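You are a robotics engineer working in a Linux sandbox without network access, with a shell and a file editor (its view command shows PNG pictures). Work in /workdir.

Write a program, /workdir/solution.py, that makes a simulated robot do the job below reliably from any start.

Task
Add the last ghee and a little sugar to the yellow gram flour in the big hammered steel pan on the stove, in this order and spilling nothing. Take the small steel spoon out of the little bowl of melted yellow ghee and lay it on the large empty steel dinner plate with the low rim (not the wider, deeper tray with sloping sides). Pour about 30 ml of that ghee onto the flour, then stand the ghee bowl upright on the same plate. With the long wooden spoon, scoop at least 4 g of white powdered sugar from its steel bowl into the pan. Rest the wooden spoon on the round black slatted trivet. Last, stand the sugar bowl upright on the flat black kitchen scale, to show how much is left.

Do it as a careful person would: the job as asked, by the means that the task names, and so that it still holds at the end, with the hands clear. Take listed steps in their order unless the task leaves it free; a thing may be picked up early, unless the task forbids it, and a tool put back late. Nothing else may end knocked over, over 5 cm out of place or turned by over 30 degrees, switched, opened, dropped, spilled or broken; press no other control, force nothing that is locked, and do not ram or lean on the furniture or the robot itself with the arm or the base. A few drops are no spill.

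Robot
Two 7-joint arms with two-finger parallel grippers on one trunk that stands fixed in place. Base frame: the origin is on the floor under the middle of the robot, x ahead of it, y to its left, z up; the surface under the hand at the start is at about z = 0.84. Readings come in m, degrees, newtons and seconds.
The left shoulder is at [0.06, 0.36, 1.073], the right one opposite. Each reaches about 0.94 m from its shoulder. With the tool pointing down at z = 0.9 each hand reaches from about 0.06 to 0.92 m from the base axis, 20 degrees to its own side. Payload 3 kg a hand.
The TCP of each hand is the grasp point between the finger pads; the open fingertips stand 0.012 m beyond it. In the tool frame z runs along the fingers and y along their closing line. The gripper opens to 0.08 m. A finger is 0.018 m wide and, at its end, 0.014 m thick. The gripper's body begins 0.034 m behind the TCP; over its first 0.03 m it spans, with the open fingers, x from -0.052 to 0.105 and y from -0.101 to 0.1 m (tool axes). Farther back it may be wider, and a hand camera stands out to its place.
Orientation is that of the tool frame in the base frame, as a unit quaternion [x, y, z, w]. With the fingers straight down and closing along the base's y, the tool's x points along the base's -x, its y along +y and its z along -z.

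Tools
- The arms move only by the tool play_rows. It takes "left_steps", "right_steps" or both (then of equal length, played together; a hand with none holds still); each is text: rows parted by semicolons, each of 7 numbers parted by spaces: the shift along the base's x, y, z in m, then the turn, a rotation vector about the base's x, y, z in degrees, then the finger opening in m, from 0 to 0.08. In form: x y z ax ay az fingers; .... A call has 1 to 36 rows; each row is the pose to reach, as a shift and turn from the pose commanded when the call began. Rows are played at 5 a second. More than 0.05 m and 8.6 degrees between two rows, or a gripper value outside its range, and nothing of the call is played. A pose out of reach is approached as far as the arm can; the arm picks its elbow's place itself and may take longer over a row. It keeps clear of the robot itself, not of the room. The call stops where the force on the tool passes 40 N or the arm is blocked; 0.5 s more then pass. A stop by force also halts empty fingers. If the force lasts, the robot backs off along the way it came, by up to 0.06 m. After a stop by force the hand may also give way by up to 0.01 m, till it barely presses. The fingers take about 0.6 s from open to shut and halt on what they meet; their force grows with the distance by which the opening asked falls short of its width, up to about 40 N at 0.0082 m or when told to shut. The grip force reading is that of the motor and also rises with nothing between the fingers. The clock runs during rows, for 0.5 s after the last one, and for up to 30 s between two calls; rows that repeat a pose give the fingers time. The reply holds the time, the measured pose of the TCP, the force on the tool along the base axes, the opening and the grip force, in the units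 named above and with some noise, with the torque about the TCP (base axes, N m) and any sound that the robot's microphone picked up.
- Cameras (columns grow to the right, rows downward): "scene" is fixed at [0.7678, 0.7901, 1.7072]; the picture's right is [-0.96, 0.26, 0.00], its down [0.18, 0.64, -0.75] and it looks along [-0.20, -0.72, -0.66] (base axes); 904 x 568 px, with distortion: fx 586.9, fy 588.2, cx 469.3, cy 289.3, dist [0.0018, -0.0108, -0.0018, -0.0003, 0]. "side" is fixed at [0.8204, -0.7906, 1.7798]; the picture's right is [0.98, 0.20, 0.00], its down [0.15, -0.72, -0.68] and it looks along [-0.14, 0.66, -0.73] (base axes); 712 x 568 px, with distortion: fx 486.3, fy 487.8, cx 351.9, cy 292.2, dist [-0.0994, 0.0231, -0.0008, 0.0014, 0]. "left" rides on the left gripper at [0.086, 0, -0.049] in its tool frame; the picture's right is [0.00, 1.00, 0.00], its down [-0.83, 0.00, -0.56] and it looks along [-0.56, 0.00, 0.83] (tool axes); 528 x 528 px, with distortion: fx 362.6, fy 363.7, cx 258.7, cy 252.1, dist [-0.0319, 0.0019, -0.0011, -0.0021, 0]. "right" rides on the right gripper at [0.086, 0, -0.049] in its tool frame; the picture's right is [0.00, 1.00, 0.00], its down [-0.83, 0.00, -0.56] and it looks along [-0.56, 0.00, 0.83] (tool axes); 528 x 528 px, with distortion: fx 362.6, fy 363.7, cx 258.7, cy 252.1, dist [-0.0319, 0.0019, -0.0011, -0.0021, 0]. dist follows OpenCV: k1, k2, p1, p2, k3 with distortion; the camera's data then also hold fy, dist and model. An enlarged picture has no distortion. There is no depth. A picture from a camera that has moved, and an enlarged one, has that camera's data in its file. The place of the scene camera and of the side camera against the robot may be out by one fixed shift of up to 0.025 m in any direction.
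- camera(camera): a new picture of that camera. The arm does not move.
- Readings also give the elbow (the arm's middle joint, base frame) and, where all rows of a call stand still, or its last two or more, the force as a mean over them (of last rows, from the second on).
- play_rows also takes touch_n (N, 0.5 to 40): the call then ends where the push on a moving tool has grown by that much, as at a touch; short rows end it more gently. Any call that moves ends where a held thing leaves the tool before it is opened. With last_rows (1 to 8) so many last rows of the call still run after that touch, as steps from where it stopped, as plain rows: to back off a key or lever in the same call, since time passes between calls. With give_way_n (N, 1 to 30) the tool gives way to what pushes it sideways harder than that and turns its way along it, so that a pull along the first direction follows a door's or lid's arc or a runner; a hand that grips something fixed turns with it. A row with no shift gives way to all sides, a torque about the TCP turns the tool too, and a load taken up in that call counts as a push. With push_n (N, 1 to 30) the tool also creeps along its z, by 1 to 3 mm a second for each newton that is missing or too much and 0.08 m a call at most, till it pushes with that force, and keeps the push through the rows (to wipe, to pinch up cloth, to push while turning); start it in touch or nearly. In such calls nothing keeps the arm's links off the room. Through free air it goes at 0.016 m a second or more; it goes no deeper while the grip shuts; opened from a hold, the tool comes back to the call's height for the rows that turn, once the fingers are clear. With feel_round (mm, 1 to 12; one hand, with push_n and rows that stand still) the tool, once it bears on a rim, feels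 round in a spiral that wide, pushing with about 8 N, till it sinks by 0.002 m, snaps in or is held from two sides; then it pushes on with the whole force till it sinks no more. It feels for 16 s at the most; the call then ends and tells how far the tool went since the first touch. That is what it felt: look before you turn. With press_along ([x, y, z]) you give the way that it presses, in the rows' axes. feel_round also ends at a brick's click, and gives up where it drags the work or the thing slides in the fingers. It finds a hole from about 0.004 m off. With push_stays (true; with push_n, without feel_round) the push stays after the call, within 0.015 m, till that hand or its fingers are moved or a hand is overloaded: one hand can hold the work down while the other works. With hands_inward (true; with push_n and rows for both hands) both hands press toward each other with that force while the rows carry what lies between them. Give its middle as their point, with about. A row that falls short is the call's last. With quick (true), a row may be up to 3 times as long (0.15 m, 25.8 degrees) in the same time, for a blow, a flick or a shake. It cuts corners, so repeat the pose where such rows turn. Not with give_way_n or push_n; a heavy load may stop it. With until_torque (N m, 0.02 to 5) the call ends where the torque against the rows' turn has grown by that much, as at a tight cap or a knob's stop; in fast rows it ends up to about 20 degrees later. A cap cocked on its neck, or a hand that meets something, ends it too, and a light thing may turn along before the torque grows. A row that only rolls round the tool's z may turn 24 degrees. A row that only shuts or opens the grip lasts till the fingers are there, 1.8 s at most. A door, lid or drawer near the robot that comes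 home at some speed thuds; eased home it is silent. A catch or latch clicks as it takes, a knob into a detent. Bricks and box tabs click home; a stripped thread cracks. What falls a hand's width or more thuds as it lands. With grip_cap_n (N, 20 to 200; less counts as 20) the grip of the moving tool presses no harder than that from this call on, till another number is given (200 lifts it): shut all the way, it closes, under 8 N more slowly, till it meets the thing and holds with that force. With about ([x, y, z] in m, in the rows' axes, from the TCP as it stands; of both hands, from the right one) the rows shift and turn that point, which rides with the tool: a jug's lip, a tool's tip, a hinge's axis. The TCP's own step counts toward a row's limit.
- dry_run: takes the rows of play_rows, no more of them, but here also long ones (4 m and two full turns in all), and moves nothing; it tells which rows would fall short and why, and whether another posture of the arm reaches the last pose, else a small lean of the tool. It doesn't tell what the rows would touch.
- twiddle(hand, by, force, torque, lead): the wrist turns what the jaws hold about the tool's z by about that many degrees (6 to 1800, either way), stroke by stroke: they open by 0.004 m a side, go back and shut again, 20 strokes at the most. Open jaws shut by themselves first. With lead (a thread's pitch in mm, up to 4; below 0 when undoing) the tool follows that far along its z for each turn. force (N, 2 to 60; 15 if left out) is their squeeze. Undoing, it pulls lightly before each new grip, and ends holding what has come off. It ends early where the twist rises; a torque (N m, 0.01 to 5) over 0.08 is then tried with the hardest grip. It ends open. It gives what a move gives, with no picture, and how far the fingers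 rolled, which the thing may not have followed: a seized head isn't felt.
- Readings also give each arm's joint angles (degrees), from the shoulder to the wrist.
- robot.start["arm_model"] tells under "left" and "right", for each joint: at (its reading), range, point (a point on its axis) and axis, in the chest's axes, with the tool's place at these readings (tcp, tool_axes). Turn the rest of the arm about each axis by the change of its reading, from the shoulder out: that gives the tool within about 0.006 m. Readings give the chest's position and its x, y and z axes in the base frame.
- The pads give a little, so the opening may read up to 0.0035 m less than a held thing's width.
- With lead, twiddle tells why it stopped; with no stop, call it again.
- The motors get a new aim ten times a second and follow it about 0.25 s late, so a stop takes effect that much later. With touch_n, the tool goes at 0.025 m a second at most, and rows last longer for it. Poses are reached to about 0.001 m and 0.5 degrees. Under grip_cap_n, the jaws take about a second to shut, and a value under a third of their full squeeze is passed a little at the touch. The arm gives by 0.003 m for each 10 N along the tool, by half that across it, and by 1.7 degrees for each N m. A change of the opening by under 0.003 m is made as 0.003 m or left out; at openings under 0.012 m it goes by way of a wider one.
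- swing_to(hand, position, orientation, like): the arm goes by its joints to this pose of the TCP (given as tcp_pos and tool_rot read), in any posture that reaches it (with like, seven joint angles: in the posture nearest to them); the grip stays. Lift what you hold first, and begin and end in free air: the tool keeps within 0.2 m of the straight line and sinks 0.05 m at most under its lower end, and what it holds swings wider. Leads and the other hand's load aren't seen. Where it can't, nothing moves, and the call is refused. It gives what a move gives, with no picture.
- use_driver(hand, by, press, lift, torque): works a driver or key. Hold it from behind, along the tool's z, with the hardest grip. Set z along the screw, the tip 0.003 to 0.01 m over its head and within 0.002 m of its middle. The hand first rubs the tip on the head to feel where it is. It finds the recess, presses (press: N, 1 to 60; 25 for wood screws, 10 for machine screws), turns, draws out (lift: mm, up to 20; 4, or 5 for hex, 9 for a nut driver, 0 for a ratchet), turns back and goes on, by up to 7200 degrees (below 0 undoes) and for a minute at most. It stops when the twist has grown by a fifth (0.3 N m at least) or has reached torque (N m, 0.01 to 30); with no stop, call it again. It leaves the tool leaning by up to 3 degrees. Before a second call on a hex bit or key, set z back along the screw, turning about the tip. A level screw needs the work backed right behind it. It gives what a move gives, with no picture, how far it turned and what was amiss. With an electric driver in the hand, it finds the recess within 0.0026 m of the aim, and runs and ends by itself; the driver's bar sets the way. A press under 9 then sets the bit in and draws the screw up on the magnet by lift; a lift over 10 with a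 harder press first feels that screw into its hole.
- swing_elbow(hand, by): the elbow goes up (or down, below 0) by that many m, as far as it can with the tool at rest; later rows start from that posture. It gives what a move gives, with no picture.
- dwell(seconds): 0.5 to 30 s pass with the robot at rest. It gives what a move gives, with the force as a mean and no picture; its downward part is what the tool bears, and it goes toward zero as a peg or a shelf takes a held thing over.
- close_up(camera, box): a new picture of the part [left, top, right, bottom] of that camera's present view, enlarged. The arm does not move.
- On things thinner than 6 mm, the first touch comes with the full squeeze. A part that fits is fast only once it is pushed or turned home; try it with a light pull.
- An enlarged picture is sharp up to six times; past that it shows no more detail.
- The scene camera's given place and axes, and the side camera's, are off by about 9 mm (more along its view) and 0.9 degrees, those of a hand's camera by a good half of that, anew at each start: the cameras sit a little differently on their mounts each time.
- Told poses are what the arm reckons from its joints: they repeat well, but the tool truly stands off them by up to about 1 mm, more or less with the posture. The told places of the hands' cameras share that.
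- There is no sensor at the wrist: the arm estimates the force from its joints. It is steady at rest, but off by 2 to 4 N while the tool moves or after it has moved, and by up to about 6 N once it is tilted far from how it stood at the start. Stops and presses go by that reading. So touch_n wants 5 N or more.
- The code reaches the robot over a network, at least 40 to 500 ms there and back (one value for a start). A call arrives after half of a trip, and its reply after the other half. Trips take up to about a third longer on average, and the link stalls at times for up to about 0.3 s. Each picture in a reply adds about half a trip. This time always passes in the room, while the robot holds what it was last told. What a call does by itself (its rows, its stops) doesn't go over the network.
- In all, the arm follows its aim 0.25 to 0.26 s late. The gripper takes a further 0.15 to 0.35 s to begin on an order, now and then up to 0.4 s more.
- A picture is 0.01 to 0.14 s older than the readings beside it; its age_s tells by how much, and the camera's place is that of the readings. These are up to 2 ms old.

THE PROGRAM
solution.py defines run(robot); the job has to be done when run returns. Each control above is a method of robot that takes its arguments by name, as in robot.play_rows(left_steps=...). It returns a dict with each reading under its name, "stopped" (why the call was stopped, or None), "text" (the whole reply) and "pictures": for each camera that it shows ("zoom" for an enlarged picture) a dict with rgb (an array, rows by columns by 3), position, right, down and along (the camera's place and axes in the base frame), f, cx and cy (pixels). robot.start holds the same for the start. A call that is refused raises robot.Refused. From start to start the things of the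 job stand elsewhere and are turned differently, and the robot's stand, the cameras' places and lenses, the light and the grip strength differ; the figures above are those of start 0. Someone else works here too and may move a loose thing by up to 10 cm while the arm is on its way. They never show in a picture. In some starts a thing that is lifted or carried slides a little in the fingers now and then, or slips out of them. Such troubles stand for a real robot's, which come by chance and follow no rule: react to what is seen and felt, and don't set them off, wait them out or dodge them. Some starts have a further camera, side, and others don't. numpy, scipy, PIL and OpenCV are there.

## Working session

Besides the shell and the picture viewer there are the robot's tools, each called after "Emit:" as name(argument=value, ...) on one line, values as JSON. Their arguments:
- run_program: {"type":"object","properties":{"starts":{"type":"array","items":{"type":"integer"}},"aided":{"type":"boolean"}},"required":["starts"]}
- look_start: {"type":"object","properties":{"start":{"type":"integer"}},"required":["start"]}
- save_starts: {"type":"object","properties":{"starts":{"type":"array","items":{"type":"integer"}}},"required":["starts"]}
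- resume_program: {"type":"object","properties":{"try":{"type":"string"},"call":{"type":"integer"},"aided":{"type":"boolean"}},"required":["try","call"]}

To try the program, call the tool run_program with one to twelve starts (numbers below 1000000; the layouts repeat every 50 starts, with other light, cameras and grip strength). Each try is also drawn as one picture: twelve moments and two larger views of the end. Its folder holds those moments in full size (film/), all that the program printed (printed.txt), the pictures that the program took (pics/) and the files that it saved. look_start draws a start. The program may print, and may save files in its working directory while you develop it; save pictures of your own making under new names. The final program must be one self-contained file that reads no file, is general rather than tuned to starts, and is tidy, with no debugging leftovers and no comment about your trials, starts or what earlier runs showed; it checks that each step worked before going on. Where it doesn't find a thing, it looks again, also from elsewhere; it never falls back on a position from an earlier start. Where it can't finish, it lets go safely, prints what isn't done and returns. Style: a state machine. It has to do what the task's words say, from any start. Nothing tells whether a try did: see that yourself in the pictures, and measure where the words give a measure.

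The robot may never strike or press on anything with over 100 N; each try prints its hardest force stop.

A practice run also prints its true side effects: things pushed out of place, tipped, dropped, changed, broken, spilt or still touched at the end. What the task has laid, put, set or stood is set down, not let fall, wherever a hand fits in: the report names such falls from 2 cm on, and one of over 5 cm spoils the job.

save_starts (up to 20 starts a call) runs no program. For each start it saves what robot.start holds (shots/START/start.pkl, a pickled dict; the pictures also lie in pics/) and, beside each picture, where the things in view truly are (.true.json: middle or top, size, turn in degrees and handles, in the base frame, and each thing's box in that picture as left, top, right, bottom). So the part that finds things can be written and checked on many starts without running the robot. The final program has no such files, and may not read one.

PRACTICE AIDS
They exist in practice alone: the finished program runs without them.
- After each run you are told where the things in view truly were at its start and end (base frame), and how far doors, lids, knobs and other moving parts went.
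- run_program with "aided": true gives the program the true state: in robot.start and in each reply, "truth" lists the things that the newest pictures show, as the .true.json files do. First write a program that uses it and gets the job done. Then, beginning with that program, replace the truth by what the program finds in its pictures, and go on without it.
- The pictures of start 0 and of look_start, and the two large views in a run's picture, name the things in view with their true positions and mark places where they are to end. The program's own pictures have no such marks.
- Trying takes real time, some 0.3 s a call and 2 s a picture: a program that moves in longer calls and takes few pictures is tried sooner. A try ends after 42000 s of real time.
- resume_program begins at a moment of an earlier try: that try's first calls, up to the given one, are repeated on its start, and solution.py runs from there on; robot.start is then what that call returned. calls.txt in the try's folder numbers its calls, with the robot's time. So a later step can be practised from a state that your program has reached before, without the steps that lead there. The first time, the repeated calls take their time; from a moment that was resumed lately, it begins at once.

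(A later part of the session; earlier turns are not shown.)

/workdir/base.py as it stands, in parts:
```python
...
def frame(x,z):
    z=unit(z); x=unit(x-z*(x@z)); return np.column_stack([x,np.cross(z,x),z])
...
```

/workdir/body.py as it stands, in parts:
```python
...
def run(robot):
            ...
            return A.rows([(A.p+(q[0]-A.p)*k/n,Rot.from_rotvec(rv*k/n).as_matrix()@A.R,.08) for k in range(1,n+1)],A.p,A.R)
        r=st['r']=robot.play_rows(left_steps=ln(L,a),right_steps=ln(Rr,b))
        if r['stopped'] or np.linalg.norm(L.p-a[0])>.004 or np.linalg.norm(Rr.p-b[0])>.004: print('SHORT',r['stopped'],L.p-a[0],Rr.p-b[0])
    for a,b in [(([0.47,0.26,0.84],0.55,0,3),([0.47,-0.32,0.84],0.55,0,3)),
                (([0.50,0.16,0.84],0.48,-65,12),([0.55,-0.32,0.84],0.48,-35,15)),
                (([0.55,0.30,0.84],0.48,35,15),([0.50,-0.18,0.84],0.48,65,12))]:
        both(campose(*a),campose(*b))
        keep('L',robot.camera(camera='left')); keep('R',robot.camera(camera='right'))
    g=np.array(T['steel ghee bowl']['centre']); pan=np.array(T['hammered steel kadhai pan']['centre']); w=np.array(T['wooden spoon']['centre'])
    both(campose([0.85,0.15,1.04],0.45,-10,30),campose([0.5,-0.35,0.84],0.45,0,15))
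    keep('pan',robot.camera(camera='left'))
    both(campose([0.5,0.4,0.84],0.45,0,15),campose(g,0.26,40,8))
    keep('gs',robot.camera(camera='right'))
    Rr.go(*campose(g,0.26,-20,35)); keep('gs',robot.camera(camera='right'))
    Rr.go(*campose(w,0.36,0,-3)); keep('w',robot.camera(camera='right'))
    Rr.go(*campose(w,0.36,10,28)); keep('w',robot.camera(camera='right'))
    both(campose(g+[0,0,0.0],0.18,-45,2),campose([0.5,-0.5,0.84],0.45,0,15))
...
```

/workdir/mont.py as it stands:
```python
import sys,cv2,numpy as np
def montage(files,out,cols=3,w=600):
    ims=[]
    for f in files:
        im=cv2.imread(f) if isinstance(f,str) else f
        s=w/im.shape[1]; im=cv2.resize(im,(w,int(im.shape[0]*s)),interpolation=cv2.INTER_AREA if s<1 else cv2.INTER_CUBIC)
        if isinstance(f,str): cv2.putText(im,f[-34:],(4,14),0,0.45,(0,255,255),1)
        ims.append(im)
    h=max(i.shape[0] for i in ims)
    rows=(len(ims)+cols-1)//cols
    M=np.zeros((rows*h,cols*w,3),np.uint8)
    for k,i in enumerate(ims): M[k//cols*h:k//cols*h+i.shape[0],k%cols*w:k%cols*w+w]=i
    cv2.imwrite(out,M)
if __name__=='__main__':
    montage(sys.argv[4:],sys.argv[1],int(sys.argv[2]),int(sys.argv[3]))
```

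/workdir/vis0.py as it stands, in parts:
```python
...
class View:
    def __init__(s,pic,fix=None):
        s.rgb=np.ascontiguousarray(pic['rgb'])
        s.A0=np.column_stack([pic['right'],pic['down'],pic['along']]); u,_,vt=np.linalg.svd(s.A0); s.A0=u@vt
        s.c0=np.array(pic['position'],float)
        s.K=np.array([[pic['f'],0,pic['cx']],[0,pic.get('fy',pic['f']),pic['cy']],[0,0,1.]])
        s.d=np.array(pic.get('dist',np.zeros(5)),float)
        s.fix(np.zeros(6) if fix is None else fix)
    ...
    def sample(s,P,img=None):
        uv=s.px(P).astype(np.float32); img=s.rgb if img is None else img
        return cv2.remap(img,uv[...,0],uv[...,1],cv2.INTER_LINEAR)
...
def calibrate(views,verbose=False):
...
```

View /workdir/tmp/m.jpg

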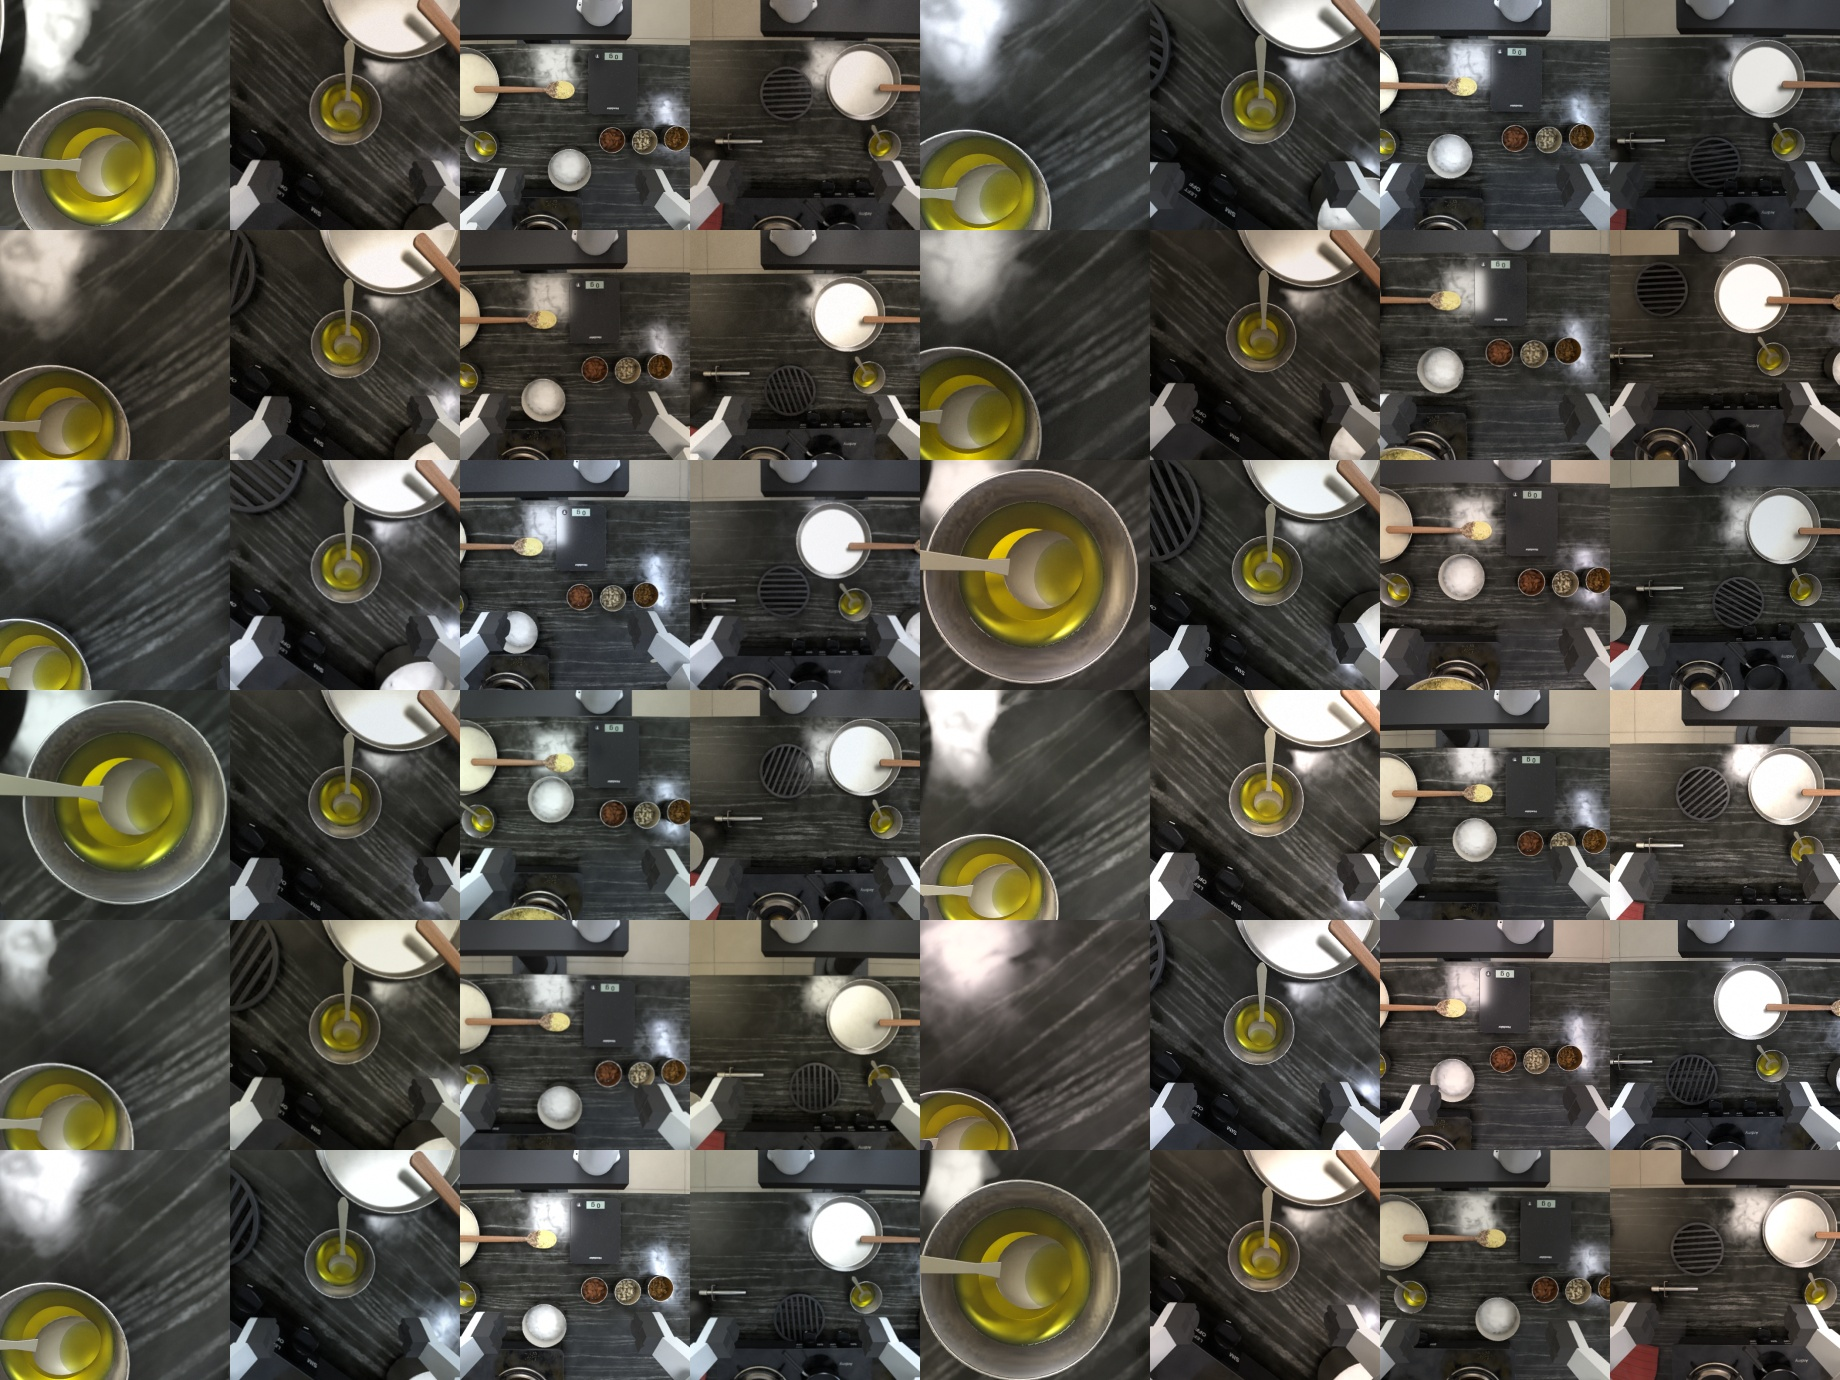

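```bash
cd /workdir; cat > t5.py <<'E'
from vis0 import *
l5=pickle.load(open('runs/005_start0/log.pkl','rb')); l6=dict(pickle.load(open('runs/006_start0/log.pkl','rb')))
xr=np.r_[-.002,-.0019,.0012,np.radians([.44,.1,.07])]; xl=np.r_[.002,.002,.0015,np.radians([.03,.04,-.16])]
def pic(r): return list(r['pictures'].values())[0]
def sheet(v,c,yaw,hu,hv,res,tilt=0,step=0.02):
    a=np.radians(yaw); t=np.radians(tilt); u=np.array([np.cos(a)*np.cos(t),np.sin(a)*np.cos(t),np.sin(t)]); w=np.array([np.sin(a),-np.cos(a),0])
    U,V=np.meshgrid(np.arange(-hu,hu,res),np.arange(-hv,hv,res))
    im=v.sample(np.array(c)+U[...,None]*u+V[...,None]*w)[...,::-1]
    im=(255*(im/255.)**.7).astype(np.uint8).copy()
    for x in np.arange(-20,21)*step:
        for y in np.arange(-20,21)*step:
            cv2.circle(im,(int(round((x+hu)/res)),int(round((y+hv)/res))),3 if x==0 and y==0 else 1,(0,0,255),-1)
    return im
R=[View(pic(r),xr) for t,r in l5 if t=='R']; L=[View(pic(r),xl) for t,r in l5 if t=='L']
a=sheet(R[0],[.45,-.418,.858],109,.125,.125,.0004)[:625,:625]; b=sheet(L[0],[.42,.39,.858],0,.125,.125,.0004)[:625,:625]
c=sheet(View(pic(l6['p']),xr),[.376,-.119,.848],-89,.08,.04,.0002,step=0.01)[:400,:800]
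log=pickle.load(open('runs/010_start119/log.pkl','rb'))
x=calibrate([View(r['pictures']['right']) for t,r in log if t=='R'],True)
W=[View(pic(r),x) for t,r in log if t=='w']
d=[sheet(v,[.447,.092,.859],90,.18,.04,.0003,-6,0.01)[:266,:1200] for v in W]
M=np.zeros((625+400+532,1250,3),np.uint8); M[:625,:625]=a; M[:625,625:]=b; M[625:1025,:800]=c; M[1025:1291,:1200]=d[0]; M[1291:,:1200]=d[1]
cv2.imwrite('tmp/m.jpg',M)
E
python3 t5.py
```

```text
[450, 474, 495] in 1141 flat 402 med e 0.00036483699187616746 z [-0.0107 -0.0021  0.0031  0.0155  0.0338] [-1.8  3.6 11.3] [ 0.12 -0.54 -0.44]
```

View /workdir/tmp/m.jpg

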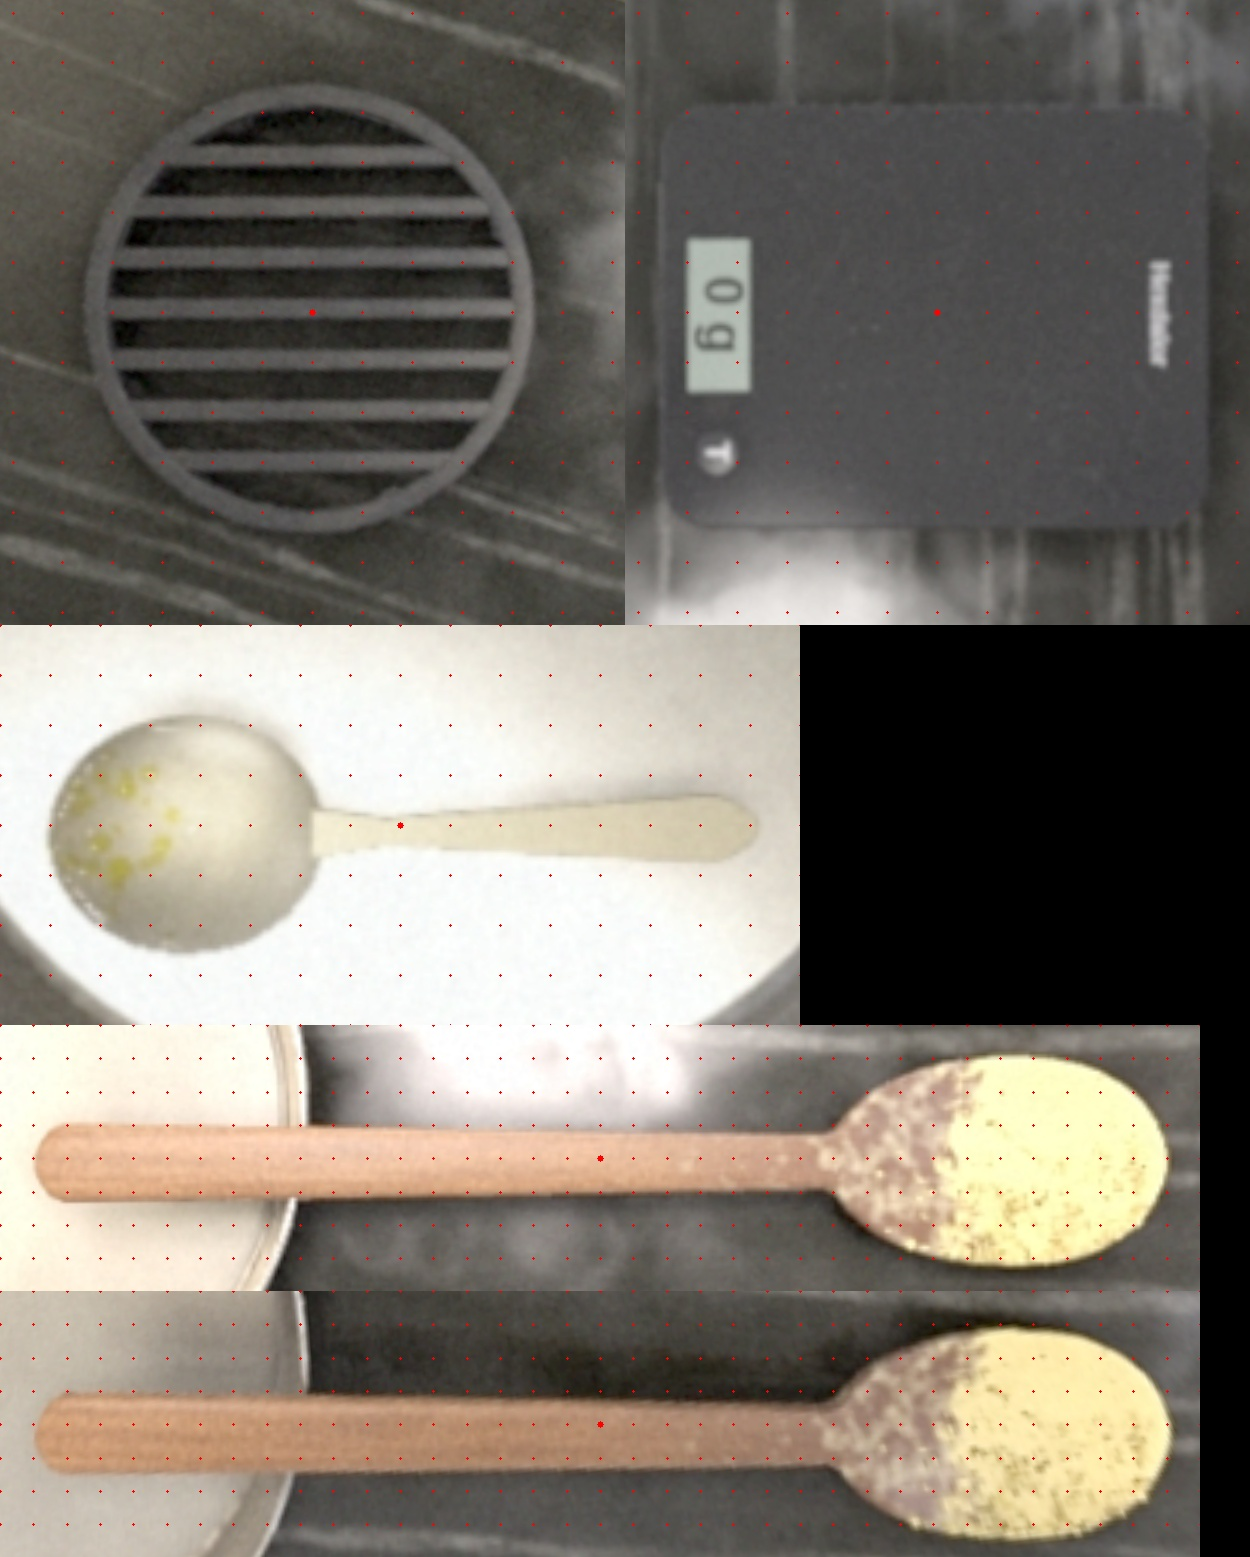

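```bash
cd /workdir; cat > p1.py <<'E'
"""Adds ghee and sugar to the gram flour in the pan, with two arms and their hand cameras.

The job is a state machine (class Job). Every thing is found in the hand cameras' pictures by
its outline, looked at again just before it is handled, and checked after it has been set down.
"""
from itertools import combinations

import cv2
import numpy as np
from scipy.optimize import least_squares, minimize
from scipy.spatial.transform import Rotation

# ------------------------------------------------------------------------------------ geometry

COUNTER = 0.84
X, Y, Z = np.eye(3)
SIDE = {"left": 1, "right": -1}
CAMERA_AT = np.array([0.086, 0.0, -0.049])  # hand camera, in the tool frame
CAMERA_TILT = 34.1


def vec(*values):
    return np.array(values, float)


def norm(v):
    return np.linalg.norm(v, axis=-1)


def unit(v):
    return v / norm(v)


def turn(axis, degrees):
    return Rotation.from_rotvec(unit(axis) * np.radians(degrees)).as_matrix()


def heading(degrees):
    return vec(np.cos(np.radians(degrees)), np.sin(np.radians(degrees)), 0)


def bearing(v):
    return np.degrees(np.arctan2(v[1], v[0]))


def wrap(degrees):
    return (degrees + 180) % 360 - 180


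def at_height(point, z):
    return vec(point[0], point[1], z)


def attitude(yaw, pitch=0.0, roll=0.0):
    """Axes whose x heads along yaw and dips by pitch, rolled about that x."""
    return turn(Z, yaw) @ turn(Y, pitch) @ turn(X, roll)


class Pose:
    """A position p with axes R. a @ b is b, given in a's frame; a(points) places points."""

    def __init__(self, p, R=np.eye(3)):
        self.p, self.R = np.array(p, float), R

    def __matmul__(self, other):
        return Pose(self.p + self.R @ other.p, self.R @ other.R)

    def __call__(self, points):
        return np.asarray(points) @ self.R.T + self.p

    def inverse(self):
        return Pose(-self.R.T @ self.p, self.R.T)

    def shifted(self, by):
        return Pose(self.p + by, self.R)

    def raised_to(self, z):
        return Pose(at_height(self.p, z), self.R)

    def turn_to(self, other):
        return Rotation.from_matrix(other.R @ self.R.T).as_rotvec(degrees=True)

    def toward(self, other, share):
        spin = Rotation.from_rotvec(share * self.turn_to(other), degrees=True).as_matrix()
        return Pose(self.p + share * (other.p - self.p), spin @ self.R)

    @property
    def yaw(self):
        return bearing(self.R[:, 0])

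    @property
    def pitch(self):
        return -np.degrees(np.arcsin(self.R[2, 0]))

    @property
    def tilt(self):
        return np.degrees(np.arccos(np.clip(self.R[2, 2], -1, 1)))


# ------------------------------------------------------------------------------ the things' shapes

class Outline:
    """Evenly spaced points, with their tangents, along some polylines in a thing's own frame."""

    def __init__(self, *lines, spacing=0.002):
        points, tangents = [], []
        for line in lines:
            line = np.asarray(line, float)
            line = np.pad(line, ((0, 0), (0, 3 - line.shape[1])))
            run = np.r_[0, np.cumsum(norm(np.diff(line, axis=0)))]
            marks = np.linspace(0, run[-1], int(run[-1] / spacing) + 2)
            even = np.column_stack([np.interp(marks, run, c) for c in line.T])
            points.append((even[1:] + even[:-1]) / 2)
            tangents.append(np.diff(even, axis=0))
        self.points, self.tangents = np.vstack(points), np.vstack(tangents)
        self.tangents /= norm(self.tangents)[:, None]


def oval(a, b=None, x=0.0, z=0.0, start=0, end=360, count=121):
    angles = np.radians(np.linspace(start, end, count))
    return np.column_stack([x + a * np.cos(angles), (b or a) * np.sin(angles), np.full(count, z)])


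def box(x0, x1, y0, y1):
    return [(x0, y0), (x1, y0), (x1, y1), (x0, y1), (x0, y0)]


def both_sides(edge, z=0.0):
    return [[(x, side * y, z) for x, y in edge] for side in (1, -1)]


class Shape:
    """A thing's outline, the height of that outline when it stands on the counter, and its radius."""

    def __init__(self, outline, height, radius, yaws=(0,)):
        self.outline, self.height, self.radius, self.yaws = outline, height, radius, yaws


def round_shape(radius, height):
    return Shape(Outline(oval(radius)), height, radius)


SLATS = [[(-np.sqrt(0.079 ** 2 - y * y), y), (np.sqrt(0.079 ** 2 - y * y), y)]
         for k in range(-3, 4) for y in (0.0205 * k - 0.004, 0.0205 * k + 0.004)]

# A spoon's x runs from its handle to its head; its origin is its middle.
SHAPES = {
    "plate": round_shape(0.1215, 0.027),
    "ghee bowl": round_shape(0.0523, 0.048),
    "sugar bowl": round_shape(0.0690, 0.062),
    "pan": round_shape(0.139, 0.201),
    "trivet": Shape(Outline(oval(0.09), oval(0.09), oval(0.081), oval(0.081), *SLATS),
                    0.018, 0.09, range(0, 180, 6)),
    "scale": Shape(Outline(box(-0.11, 0.11, -0.085, 0.085), *[box(-0.1, -0.074, -0.031, 0.031)] * 4,
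                           [(0.089, -0.021), (0.089, 0.021)]), 0.018, 0.12, range(0, 360, 5)),
    "wooden spoon": Shape(Outline(*both_sides([(-0.166, 0.0), (-0.164, 0.007), (-0.157, 0.0115),
                                               (0.066, 0.0083)]),
                                  oval(0.05, 0.031, 0.116, 0.003, -160, 160)),
                          0.019, 0.166, range(0, 360, 3)),
    "small spoon": Shape(Outline(*both_sides([(-0.0705, 0.0), (-0.068, 0.004), (-0.061, 0.0068),
                                              (0.002, 0.003), (0.017, 0.0048)]),
                                 oval(0.0275, 0.0235, 0.043, 0.0, -165, 165), spacing=0.001),
                         0.009, 0.0705, range(0, 360, 4)),
}

E
cat > p2.py <<'E'

# -------------------------------------------------------------------------------------- vision

class View:
    """One picture with its camera. mount is the correction of the camera's seat on the hand."""

    def __init__(self, picture, mount=np.zeros(6), hidden=()):
        self.rgb = np.asarray(picture["rgb"], np.float32)
        self.grey = np.log(self.rgb.mean(axis=2) + 20)
        u, _, vt = np.linalg.svd(np.column_stack([picture[k] for k in ("right", "down", "along")]))
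        self.told = Pose(picture["position"], u @ vt)
        self.K = np.array([[picture["f"], 0, picture["cx"]],
                           [0, picture.get("fy", picture["f"]), picture["cy"]], [0, 0, 1.0]])
        self.dist = np.array(picture.get("dist", np.zeros(5)), float)
        self.seat(mount)
        free = np.zeros(self.grey.shape, np.uint8)
        free[2:-2, 2:-2] = 1
        for corners in hidden:
            cv2.fillConvexPoly(free, cv2.convexHull(self.pixels(corners).astype(np.int32)), 0)
        self.free = free.astype(np.float32)

    def seat(self, mount):
        self.pose = self.told @ Pose(mount[:3], Rotation.from_rotvec(mount[3:]).as_matrix())

    def pixels(self, points):
        q = (np.asarray(points) - self.pose.p) @ self.pose.R
        depth = np.maximum(q[..., 2], 1e-3)
        x, y = np.clip(q[..., 0] / depth, -3, 3), np.clip(q[..., 1] / depth, -3, 3)
        r = np.minimum(x * x + y * y, 2.0)
        k1, k2, p1, p2, k3 = self.dist
        gain = 1 + r * (k1 + r * (k2 + r * k3))
        u = x * gain + 2 * p1 * x * y + p2 * (r + 2 * x * x)
        v = y * gain + p1 * (r + 2 * y * y) + 2 * p2 * x * y
        return np.stack([u * self.K[0, 0] + self.K[0, 2], v * self.K[1, 1] + self.K[1, 2]], -1)

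    def rays(self, pixels):
        flat = cv2.undistortPoints(np.asarray(pixels, float).reshape(-1, 1, 2), self.K, self.dist)
        return np.column_stack([flat.reshape(-1, 2), np.ones(len(flat))]) @ self.pose.R.T

    def on_plane(self, pixels, z):
        rays = self.rays(pixels)
        return self.pose.p + rays * ((z - self.pose.p[2]) / rays[:, 2])[:, None]

    def sample(self, points, *layers):
        """The values of the given picture layers at these points of the room."""
        where = self.pixels(points).astype(np.float32)
        grid = where if where.ndim == 3 else where[None]
        values = [cv2.remap(layer, grid, None, cv2.INTER_LINEAR) for layer in layers]
        return values if where.ndim == 3 else [v[0] for v in values]

    def colours(self, points):
        rgb, free = self.sample(points, self.rgb, self.free)
        return rgb[free > 0.99]


def plan_grid(centre, half, z, step):
    """A level square of points; rows run along x and columns along y."""
    ticks = np.arange(-round(half / step), round(half / step) + 1) * step
    x, y = np.meshgrid(centre[0] + ticks, centre[1] + ticks, indexing="ij")
    return np.stack([x, y, np.full_like(x, z)], -1)


def blur(image, sigma):
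    return cv2.GaussianBlur(image, (0, 0), sigma)


def edge_field(grey, sigma, faint=0.012):
    """Edge directions as cosine and sine of the doubled angle; every clear edge weighs the same."""
    smooth = blur(grey, 0.8)
    across = cv2.Sobel(smooth, cv2.CV_32F, 1, 0) / 8
    down = cv2.Sobel(smooth, cv2.CV_32F, 0, 1) / 8
    power = blur(across ** 2 + down ** 2, 2.5 * sigma) + faint ** 2
    return blur(across ** 2 - down ** 2, sigma) / power, blur(2 * across * down, sigma) / power


def counter_matches(first, second, step=0.0013, patch=13, search=15):
    """Pairs of pixels that show the same patch of the counter, and how sharply each is located."""
    middle = [v.on_plane([v.K[:2, 2]], COUNTER)[0] for v in (first, second)]
    grid = plan_grid(np.mean(middle, axis=0), 0.36, COUNTER, step)
    plans, clear = [], []
    for view in (first, second):
        grey, free = view.sample(grid, view.grey, view.free)
        plans.append(blur(grey, 1.0) - blur(grey, 6))
        clear.append(cv2.erode((free > 0.99).astype(np.uint8), np.ones((2 * patch + 17,) * 2)))
    reach, found = patch + search, []
    for i in range(reach, len(grid) - reach, 17):
        for j in range(reach, len(grid) - reach, 17):
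            if not (clear[0][i, j] and clear[1][i, j]):
                continue
            fit = cv2.matchTemplate(plans[1][i - reach:i + reach + 1, j - reach:j + reach + 1],
                                    plans[0][i - patch:i + patch + 1, j - patch:j + patch + 1],
                                    cv2.TM_CCOEFF_NORMED)
            a, b = np.unravel_index(fit.argmax(), fit.shape)
            if fit[a, b] < 0.6 or not (0 < a < 2 * search and 0 < b < 2 * search):
                continue
            m = fit[a - 1:a + 2, b - 1:b + 2].astype(float)
            twist = (m[2, 0] + m[0, 2] - m[0, 0] - m[2, 2]) / 4
            curve = np.array([[2 * m[1, 1] - m[0, 1] - m[2, 1], twist],
                              [twist, 2 * m[1, 1] - m[1, 0] - m[1, 2]]])
            if np.linalg.eigvalsh(curve)[0] < 0.004:
                continue
            peak = np.linalg.solve(curve, [(m[2, 1] - m[0, 1]) / 2, (m[1, 2] - m[1, 0]) / 2])
            moved = grid[i, j] + step * vec(a - search + peak[0], b - search + peak[1], 0)
            found.append((first.pixels(grid[i, j]), second.pixels(moved),
                          np.linalg.cholesky(curve / np.trace(curve)).T))
    return [np.array(part) for part in zip(*found)]


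def calibrate(views):
    """The seat of a hand camera under which all its pictures agree about the counter's grain."""
    likely = vec(0.003, 0.003, 0.005, 0.007, 0.007, 0.007)
    pairs = [(a, b, *counter_matches(a, b)) for a, b in combinations(views, 2)]
    pairs = [pair for pair in pairs if len(pair) > 2]

    def misfit(mount, tolerance):
        for view in views:
            view.seat(mount)
        parts = [mount / likely]
        for a, b, in_a, in_b, weight in pairs:
            gap = (a.on_plane(in_a, COUNTER) - b.on_plane(in_b, COUNTER))[:, :2]
            gap = np.einsum("nij,nj->ni", weight, gap) / tolerance
            parts.append((gap / (1 + norm(gap)[:, None] ** 2) ** 0.5).ravel())
        return np.concatenate(parts)

    mount = np.zeros(6)
    for tolerance in (0.006, 0.003, 0.0015, 0.0008):
        mount = least_squares(misfit, mount, x_scale=likely, args=(tolerance,), max_nfev=25).x
    for view in views:
        view.seat(mount)
    return mount


def search(views, shape, centre, half, z, step=0.002, count=6):
    """The places near centre where the outline, lying level at height z, fits best: (fit, pose)."""
    reach = int(norm(shape.outline.points).max() / step) + 2
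    grid = plan_grid(centre, half + reach * step, z, step)
    total = np.zeros((3, *grid.shape[:2]), np.float32)
    for view in views:
        grey, free = view.sample(grid, view.grey, view.free)
        free = cv2.erode((free > 0.99).astype(np.float32), np.ones((5, 5)))
        total += np.array([*edge_field(grey, 1.0), np.ones_like(grey)]) * free
    cos, sin = total[:2] / np.maximum(total[2], 1)
    best, best_yaw = -1, 0
    for yaw in shape.yaws:
        cells = np.round(shape.outline.points @ turn(Z, yaw).T / step).astype(int) + reach
        tx, ty, _ = (shape.outline.tangents @ turn(Z, yaw).T).T
        fit = 0
        for field, weight in ((cos, tx * tx - ty * ty), (sin, -2 * tx * ty)):
            kernel = np.zeros((2 * reach + 1,) * 2, np.float32)
            np.add.at(kernel, (cells[:, 0], cells[:, 1]), weight / len(cells))
            fit = fit + cv2.filter2D(field, -1, kernel)[reach:-reach, reach:-reach]
        best, best_yaw = np.maximum(best, fit), np.where(fit > best, yaw, best_yaw)
    peaks = np.argwhere(best == cv2.dilate(best, np.ones((15, 15))))
    peaks = sorted(peaks, key=lambda c: -best[c[0], c[1]])[:count]
    return [(best[i, j], Pose(grid[i + reach, j + reach], turn(Z, best_yaw[i, j]))) for i, j in peaks]


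def outline_fit(views, fields, outline, pose):
    """How well an outline at this pose lies on the pictures' edges; about 1 for a perfect fit."""
    points = pose(outline.points)
    ahead = pose(outline.points + 0.0005 * outline.tangents)
    total = seen = 0
    for view, field in zip(views, fields):
        u, v = (view.pixels(ahead) - view.pixels(points)).T
        cos, sin, free = view.sample(points, *field, view.free)
        total += (free * (cos * (v * v - u * u) - sin * 2 * u * v) / (u * u + v * v + 1e-9)).sum()
        seen += free.sum()
    return total / max(seen, 0.6 * len(points) * len(views))


def refine(views, outline, pose_of, start, steps, sigmas=(2.5, 1.2), cost=lambda values: 0.0):
    """Adjusts the values that pose_of turns into a pose until the outline fits: (fit, pose)."""
    values, steps = np.array(start, float), np.array(steps, float)
    for sigma in sigmas:
        fields = [edge_field(view.grey, sigma) for view in views]

        def badness(trial):
            return cost(trial * steps) - outline_fit(views, fields, outline, pose_of(trial * steps))

        simplex = values / steps + np.vstack([np.zeros(len(steps)), np.eye(len(steps))]) * sigma / 2
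        values = steps * minimize(badness, values / steps, method="Nelder-Mead", options={
            "initial_simplex": simplex, "xatol": 0.05, "fatol": 1e-3, "maxfev": 400}).x
    return outline_fit(views, fields, outline, pose_of(values)), pose_of(values)


def disc(centre, radius, z):
    points = plan_grid(centre, radius, z, radius / 14).reshape(-1, 3)
    return points[norm(points - at_height(centre, z)) < radius]


def is_yellow(rgb):
    r, g, b = np.moveaxis(rgb, -1, 0)
    return (b < 0.68 * g) & (g > 0.72 * r) & (g > 40)


def is_orange(rgb):
    r, g, b = np.moveaxis(rgb, -1, 0)
    return (r > 1.15 * g) & (r > 1.35 * b) & (r > 55)


def is_white(rgb):
    return (rgb.min(axis=-1) > 0.72 * rgb.max(axis=-1)) & (rgb.mean(axis=-1) > 95)


def is_dark(rgb):
    return rgb.mean(axis=-1) < 110


def share(views, points, test):
    """The share of these points that pass a colour test, in the view where it is largest."""
    colours = [view.colours(points) for view in views]
    return max([test(c).mean() for c in colours if len(c) > 0.5 * len(points)], default=0.0)


def looks_right(name, views, pose):
    """Whether the colours inside a fitted outline are those of the named thing."""
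    p = pose.p
    if name == "ghee bowl":
        return share(views, disc(p, 0.034, p[2] - 0.037), is_yellow) > 0.2
    if name == "sugar bowl":
        return share(views, disc(p, 0.045, p[2] - 0.025), is_white) > 0.6
    if name == "pan":
        return share(views, disc(p, 0.08, p[2] - 0.02), is_yellow) > 0.35
    if name == "plate":
        return share(views, disc(p, 0.095, p[2] - 0.024), lambda rgb: rgb.mean(axis=-1) > 70) > 0.4
    if name == "trivet":
        return share(views, disc(p, 0.08, p[2]), is_dark) > 0.5
    if name == "scale":
        display = pose(plan_grid((-0.087, -0.021), 0.008, 0, 0.002).reshape(-1, 3))
        return share(views, display, lambda rgb: rgb[:, 1] > 90) > 0.5
    if name == "wooden spoon":
        return share(views, pose(np.outer(np.linspace(-0.15, 0.03, 40), X)), is_orange) > 0.5
    return True


def find(name, views, centre, half, floor=COUNTER):
    """The pose of a thing that stands upright on the level floor near centre, or None."""
    shape = SHAPES[name]
    z = floor + shape.height
    for rough_fit, rough in search(views, shape, centre, half, z):
        if rough_fit > 0.2 and looks_right(name, views, rough):
            turnable = len(shape.yaws) > 1
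            fit, pose = refine(views, shape.outline,
                               lambda v: Pose(at_height(v, z), turn(Z, v[2] if turnable else 0)),
                               [*rough.p[:2], rough.yaw][:2 + turnable],
                               [0.002, 0.002, 2][:2 + turnable])
            DEBUG.append((name, rough_fit, fit))
            if fit > 0.3:
                return pose
    return None
DEBUG=[]
E
cat > dev.py <<'E'
import pickle,glob,time,sys
exec(open('p1.py').read()+open('p2.py').read())
from mont import montage
np.set_printoptions(precision=4,suppress=True,linewidth=170)
def finger_boxes(tool,gap):
    out=[]
    for s in (1,-1):
        out.append(tool([(x,s*(gap/2+y),z) for x in(-.011,.011) for y in (-.002,.017) for z in (.014,-.008)]))
        out.append(tool([(x,s*(gap/2+y),z) for x in(-.013,.013) for y,z in ((.003,-.006),(.017,-.004),(.012,-.036),(.032,-.036),(.032,-.02))]))
    return out
def mkview(r,hand,mount=np.zeros(6)):
    p=r['pictures'].get(hand) or r['pictures']['zoom']
    v=View(p,mount); tool=Pose(v.told.p,v.told.R)@Pose(CAMERA_AT,np.column_stack([[0,1,0],[-.828,0,-.5607],[-.5607,0,.828]])).inverse()
    return View(p,mount,finger_boxes(tool,r.get(hand+'_finger_gap',0.08)))
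TN={'plate':'steel dinner plate','ghee bowl':'steel ghee bowl','sugar bowl':'steel sugar bowl','pan':'hammered steel kadhai pan','trivet':'trivet','scale':'kitchen scale','wooden spoon':'wooden spoon','small spoon':'steel ghee spoon'}
def truths(log):
    T={}
    for t,r in log: T.update({q['name']:q for q in r.get('truth',[])})
    if 'kitchen scale pan' in T: T['kitchen scale']={'centre':np.array(T['kitchen scale pan']['top'])-[.018,0,0]}
    return {k:np.array(T[v]['centre']) for k,v in TN.items() if v in T}
def draw(v,pts=(),col=(0,0,255),s=1):
    im=cv2.resize((v.rgb*(.6+.4*v.free[...,None]))[...,::-1].astype(np.uint8),None,fx=s,fy=s,interpolation=cv2.INTER_CUBIC)
    for P in pts:
        for u in v.pixels(P): cv2.circle(im,tuple(int(k) for k in np.round((u+.5)*s-.5)),1 if s>1 else 0,col,-1)
    return im
E
cat > t6.py <<'E'
from dev import *
M={}
for d in sorted(glob.glob('runs/010_*')):
    log=pickle.load(open(d+'/log.pkl','rb')); T=truths(log); t0=time.time()
    V={}
    for h,tag in (('left','L'),('right','R')):
        V[h]=[mkview(r,h) for t,r in log if t in(tag,'start')]
        M[d,h]=m=calibrate(V[h])
        more=V[h][:]+[mkview(r,h) for t,r in log if t in (('gs','w') if h=='right' else ('pan',))]
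        m2=calibrate(more); calibrate(V[h])
        print(d[-3:],h,np.round(m[:3]*1e3,1),np.round(np.degrees(m[3:]),2),'|',np.round(m2[:3]*1e3,1),np.round(np.degrees(m2[3:]),2))
    t1=time.time()
    views=V['left']+V['right']; s=''
    for n in ('plate','ghee bowl','sugar bowl','trivet','scale','pan'):
        DEBUG.clear()
        vs=views if n!='pan' else [V['left'][0],mkview([r for t,r in log if t=='pan'][0],'left',M[d,'left'])]
        p=find(n,vs,(0.55,0) if n!='pan' else (0.9,0.1),0.65 if n!='pan' else 0.4)
        s+=f' {n[:5]} '+(f'{np.round((p.p-T[n])[:2]*1e3).astype(int)}' if p else 'NONE')+''.join(f'({a:.2f},{b:.2f})' for _,a,b in DEBUG)
    print('   ',s,round(t1-t0),round(time.time()-t1))
pickle.dump(M,open('tmp/mounts.pkl','wb'))
E
python3 t6.py
```

```text
101 left [ -3.9  -8.7 -12.4] [-0.27 -0.42 -0.42] | [ -4.4  -8.  -12.3] [-0.21 -0.36 -0.38]
101 right [-1.9  1.4  3.6] [ 0.16 -0.07 -0.14] | [-3.1  1.7  2.8] [ 0.16  0.07 -0.25]
     plate [4 0](1.06,1.17) ghee  [ 1 -1](1.23,1.24) sugar [ 0 -1](1.43,1.29) trive [-1  1](1.01,1.07) scale [ 1 -1](1.24,0.77) pan [-2  1](1.12,1.42) 6 8
102 left [1.1 1.1 7.1] [-0.34  0.2  -0.23] | [1.  1.2 6.2] [-0.35  0.19 -0.14]
102 right [ 6.   2.9 10.3] [-0.48  0.14  0.31] | [ 5.6  2.5 10.7] [-0.51  0.17  0.34]
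     plate [3 0](1.09,1.02) ghee  [0 0](1.25,1.32) sugar [-2  1](1.44,1.37) trive [-2  0](1.02,0.94) scale [0 0](1.19,0.83) pan [-4  2](1.39,1.60) 5 7
103 left [ 2.3 -1.  -5.3] [0.35 0.34 0.65] | [ 2.4 -0.6 -5.5] [0.39 0.33 0.68]
103 right [-3.6 -4.6 -4.6] [ 0.22 -0.13  0.56] | [-4.  -4.1 -6.2] [ 0.23 -0.    0.14]
     plate [5 3](1.14,1.14) ghee  [4 2](1.25,1.28) sugar [2 0](1.39,1.31) trive [-1  1](0.96,0.88) scale [2 0](1.20,0.89) pan [-1  2](1.30,1.47) 5 7
106 left [ 3.   4.3 14.1] [-0.02  0.18 -0.02] | [ 3.1  4.3 14.2] [-0.03  0.18 -0.02]
106 right [ 3.4  5.1 -1.6] [-0.06 -0.1   0.23] | [ 3.8  4.7 -1.8] [-0.1  -0.13  0.17]
     plate [ 1 -2](1.14,0.83) ghee  [1 1](1.24,1.32) sugar [0 0](1.39,1.29) trive [-2  1](0.98,0.47) scale [1 1](1.20,0.78) pan [-3  2](1.36,1.53) 5 8
107 left [ 2.1  3.  -7.6] [-0.2   0.3   0.17] | [ 2.   2.6 -6.5] [-0.19  0.29  0.2 ]
107 right [ 0.6  2.7 -1.6] [-0.14 -0.75  0.43] | [ 0.5  3.3 -1.8] [-0.1  -0.71  0.32]
     plate [ 2 -2](1.10,0.84) ghee  [ 1 -1](1.22,1.21) sugar [-2  2](1.31,1.26) trive [-2  1](1.09,1.06) scale [0 2](1.25,0.90) pan [-4  2](1.06,1.38) 5 6
108 left [ 0.7 -1.8  9.2] [-0.63  0.14  0.25] | [ 0.9 -2.1  9.7] [-0.64  0.09  0.33]
108 right [-4.3 -1.1 -0.9] [-0.02  0.02  0.58] | [-4.4 -1.9 -0.9] [-0.09  0.04  0.56]
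     plate [3 1](1.04,1.02) ghee  [1 0](1.30,1.41) sugar [2 0](1.47,1.36) trive [-1  0](1.02,1.14) scale [ 1 -1](1.27,0.66) pan [-3  0](1.32,1.43) 4 6
114 left [-2.5  3.2  2. ] [ 0.16 -0.56 -0.1 ] | [-1.9  2.5  3. ] [ 0.12 -0.67  0.08]
114 right [-3.6 -1.2  5.8] [0.16 0.1  0.06] | [-3.7 -1.1  6.3] [0.2  0.11 0.12]
     plate [4 1](1.04,0.80) ghee  [2 2](1.17,1.23) sugar [4 0](1.34,1.07) trive [0 0](1.02,0.81) scale [ 2 -1](1.25,0.69) pan [-2  1](1.08,1.29) 4 7
119 left [ 1.   1.1 -9.9] [ 0.13 -0.19  0.19] | [ 1.   1.3 -9.8] [ 0.15 -0.2   0.24]
119 right [-2.1  3.4 11.4] [ 0.13 -0.55 -0.27] | [-2.4  3.2 11.3] [ 0.11 -0.5  -0.33]
     plate [ 4 -1](1.10,1.04) ghee  [1 2](1.21,1.26) sugar [-1  0](1.55,1.34) trive [0 0](1.00,0.90) scale [0 0](1.23,0.81) pan [-4  1](1.16,1.58) 5 7
124 left [2.3 1.7 7.8] [-0.07  0.41 -0.35] | [2.4 1.8 7.7] [-0.07  0.4  -0.32]
124 right [-1.3  2.7  0.6] [ 0.14 -0.42 -0.16] | [-2.   2.9  0.7] [ 0.18 -0.34 -0.19]
     plate [ 5 -1](1.06,1.04) ghee  [ 3 -1](1.11,1.09) sugar [-3  0](1.36,1.01) trive [-1 -1](0.98,1.01) scale [ 0 -1](1.22,0.80) pan [-6  0](1.09,1.36) 5 7
130 left [-5.  -2.1 -0.9] [-0.2  -0.47 -0.24] | [-4.7 -1.7 -0.8] [-0.16 -0.5  -0.2 ]
130 right [ 2.8 -0.9 -1.8] [-0.2   0.31  0.13] | [ 2.8 -0.5 -1.3] [-0.12  0.31  0.18]
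     plate [3 0](1.09,0.95) ghee  [1 0](1.28,1.39) sugar [-1  0](1.51,1.49) trive [-1  0](1.05,0.96) scale [1 0](1.24,0.88) pan [-4  1](1.29,1.63) 5 7
133 left [2.8 0.5 0.8] [ 0.3   0.08 -0.23] | [3.4 1.4 1.9] [ 0.42  0.01 -0.19]
133 right [ 1.7 -5.5 -3. ] [-0.25  0.56 -0.02] | [ 0.4 -5.1 -2.4] [-0.18  0.69 -0.  ]
     plate [4 2](1.05,0.94) ghee  [2 2](1.17,1.25) sugar [-1  1](1.44,1.40) trive [-1 -1](0.95,0.88) scale [1 0](1.18,0.87) pan [-5  3](1.22,1.64) 5 7
136 left [ 7.2 -3.8  3.2] [-0.08 -0.25 -0.16] | [ 7.3 -3.9  3. ] [-0.09 -0.26 -0.19]
136 right [2.1 4.7 2.1] [-0.51 -0.6  -0.44] | [1.4 3.9 2. ] [-0.59 -0.53 -0.47]
     plate [1 4](1.11,1.14) ghee  [-1  2](1.20,1.25) sugar [-3  1](1.47,1.23) trive [-2  0](1.05,0.90) scale [-2  0](1.30,0.70) pan [-6  2](1.43,1.49) 5 6
```

```bash
cd /workdir
cat > t7.py <<'E'
from dev import *
M=pickle.load(open('tmp/mounts.pkl','rb'))
A=[]
for s,h,tag in (('119','right','R'),('101','left','L'),('106','left','L'),('130','right','R')):
    d='runs/010_start'+s; log=pickle.load(open(d+'/log.pkl','rb'))
    r=[r for t,r in log if t==tag][0]; v=mkview(r,h,M[d,h]); v.free[:]=1
    tool=Pose(v.told.p,v.told.R)@Pose(CAMERA_AT,np.column_stack([[0,1,0],[-.828,0,-.5607],[-.5607,0,.828]])).inverse()
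    A.append(draw(v,[tool([(x,s*(.04+y),.012) for x in np.linspace(-.009,.009,7) for y in(0,.014) for s in(1,-1)])],s=2)[700:])
for s in ('119','101','106','130'):
    d='runs/010_start'+s; log=pickle.load(open(d+'/log.pkl','rb')); T=truths(log)
    v=[mkview(r,'right',M[d,'right']) for t,r in log if t=='w'][0]
    A.append(draw(v,[Pose(T['wooden spoon'],attitude(90,6))(SHAPES['wooden spoon'].outline.points[::3])],s=2)[350:700])
montage(A,'tmp/m.jpg',2,900)
E
python3 t7.py
```

```text
(no output)
```

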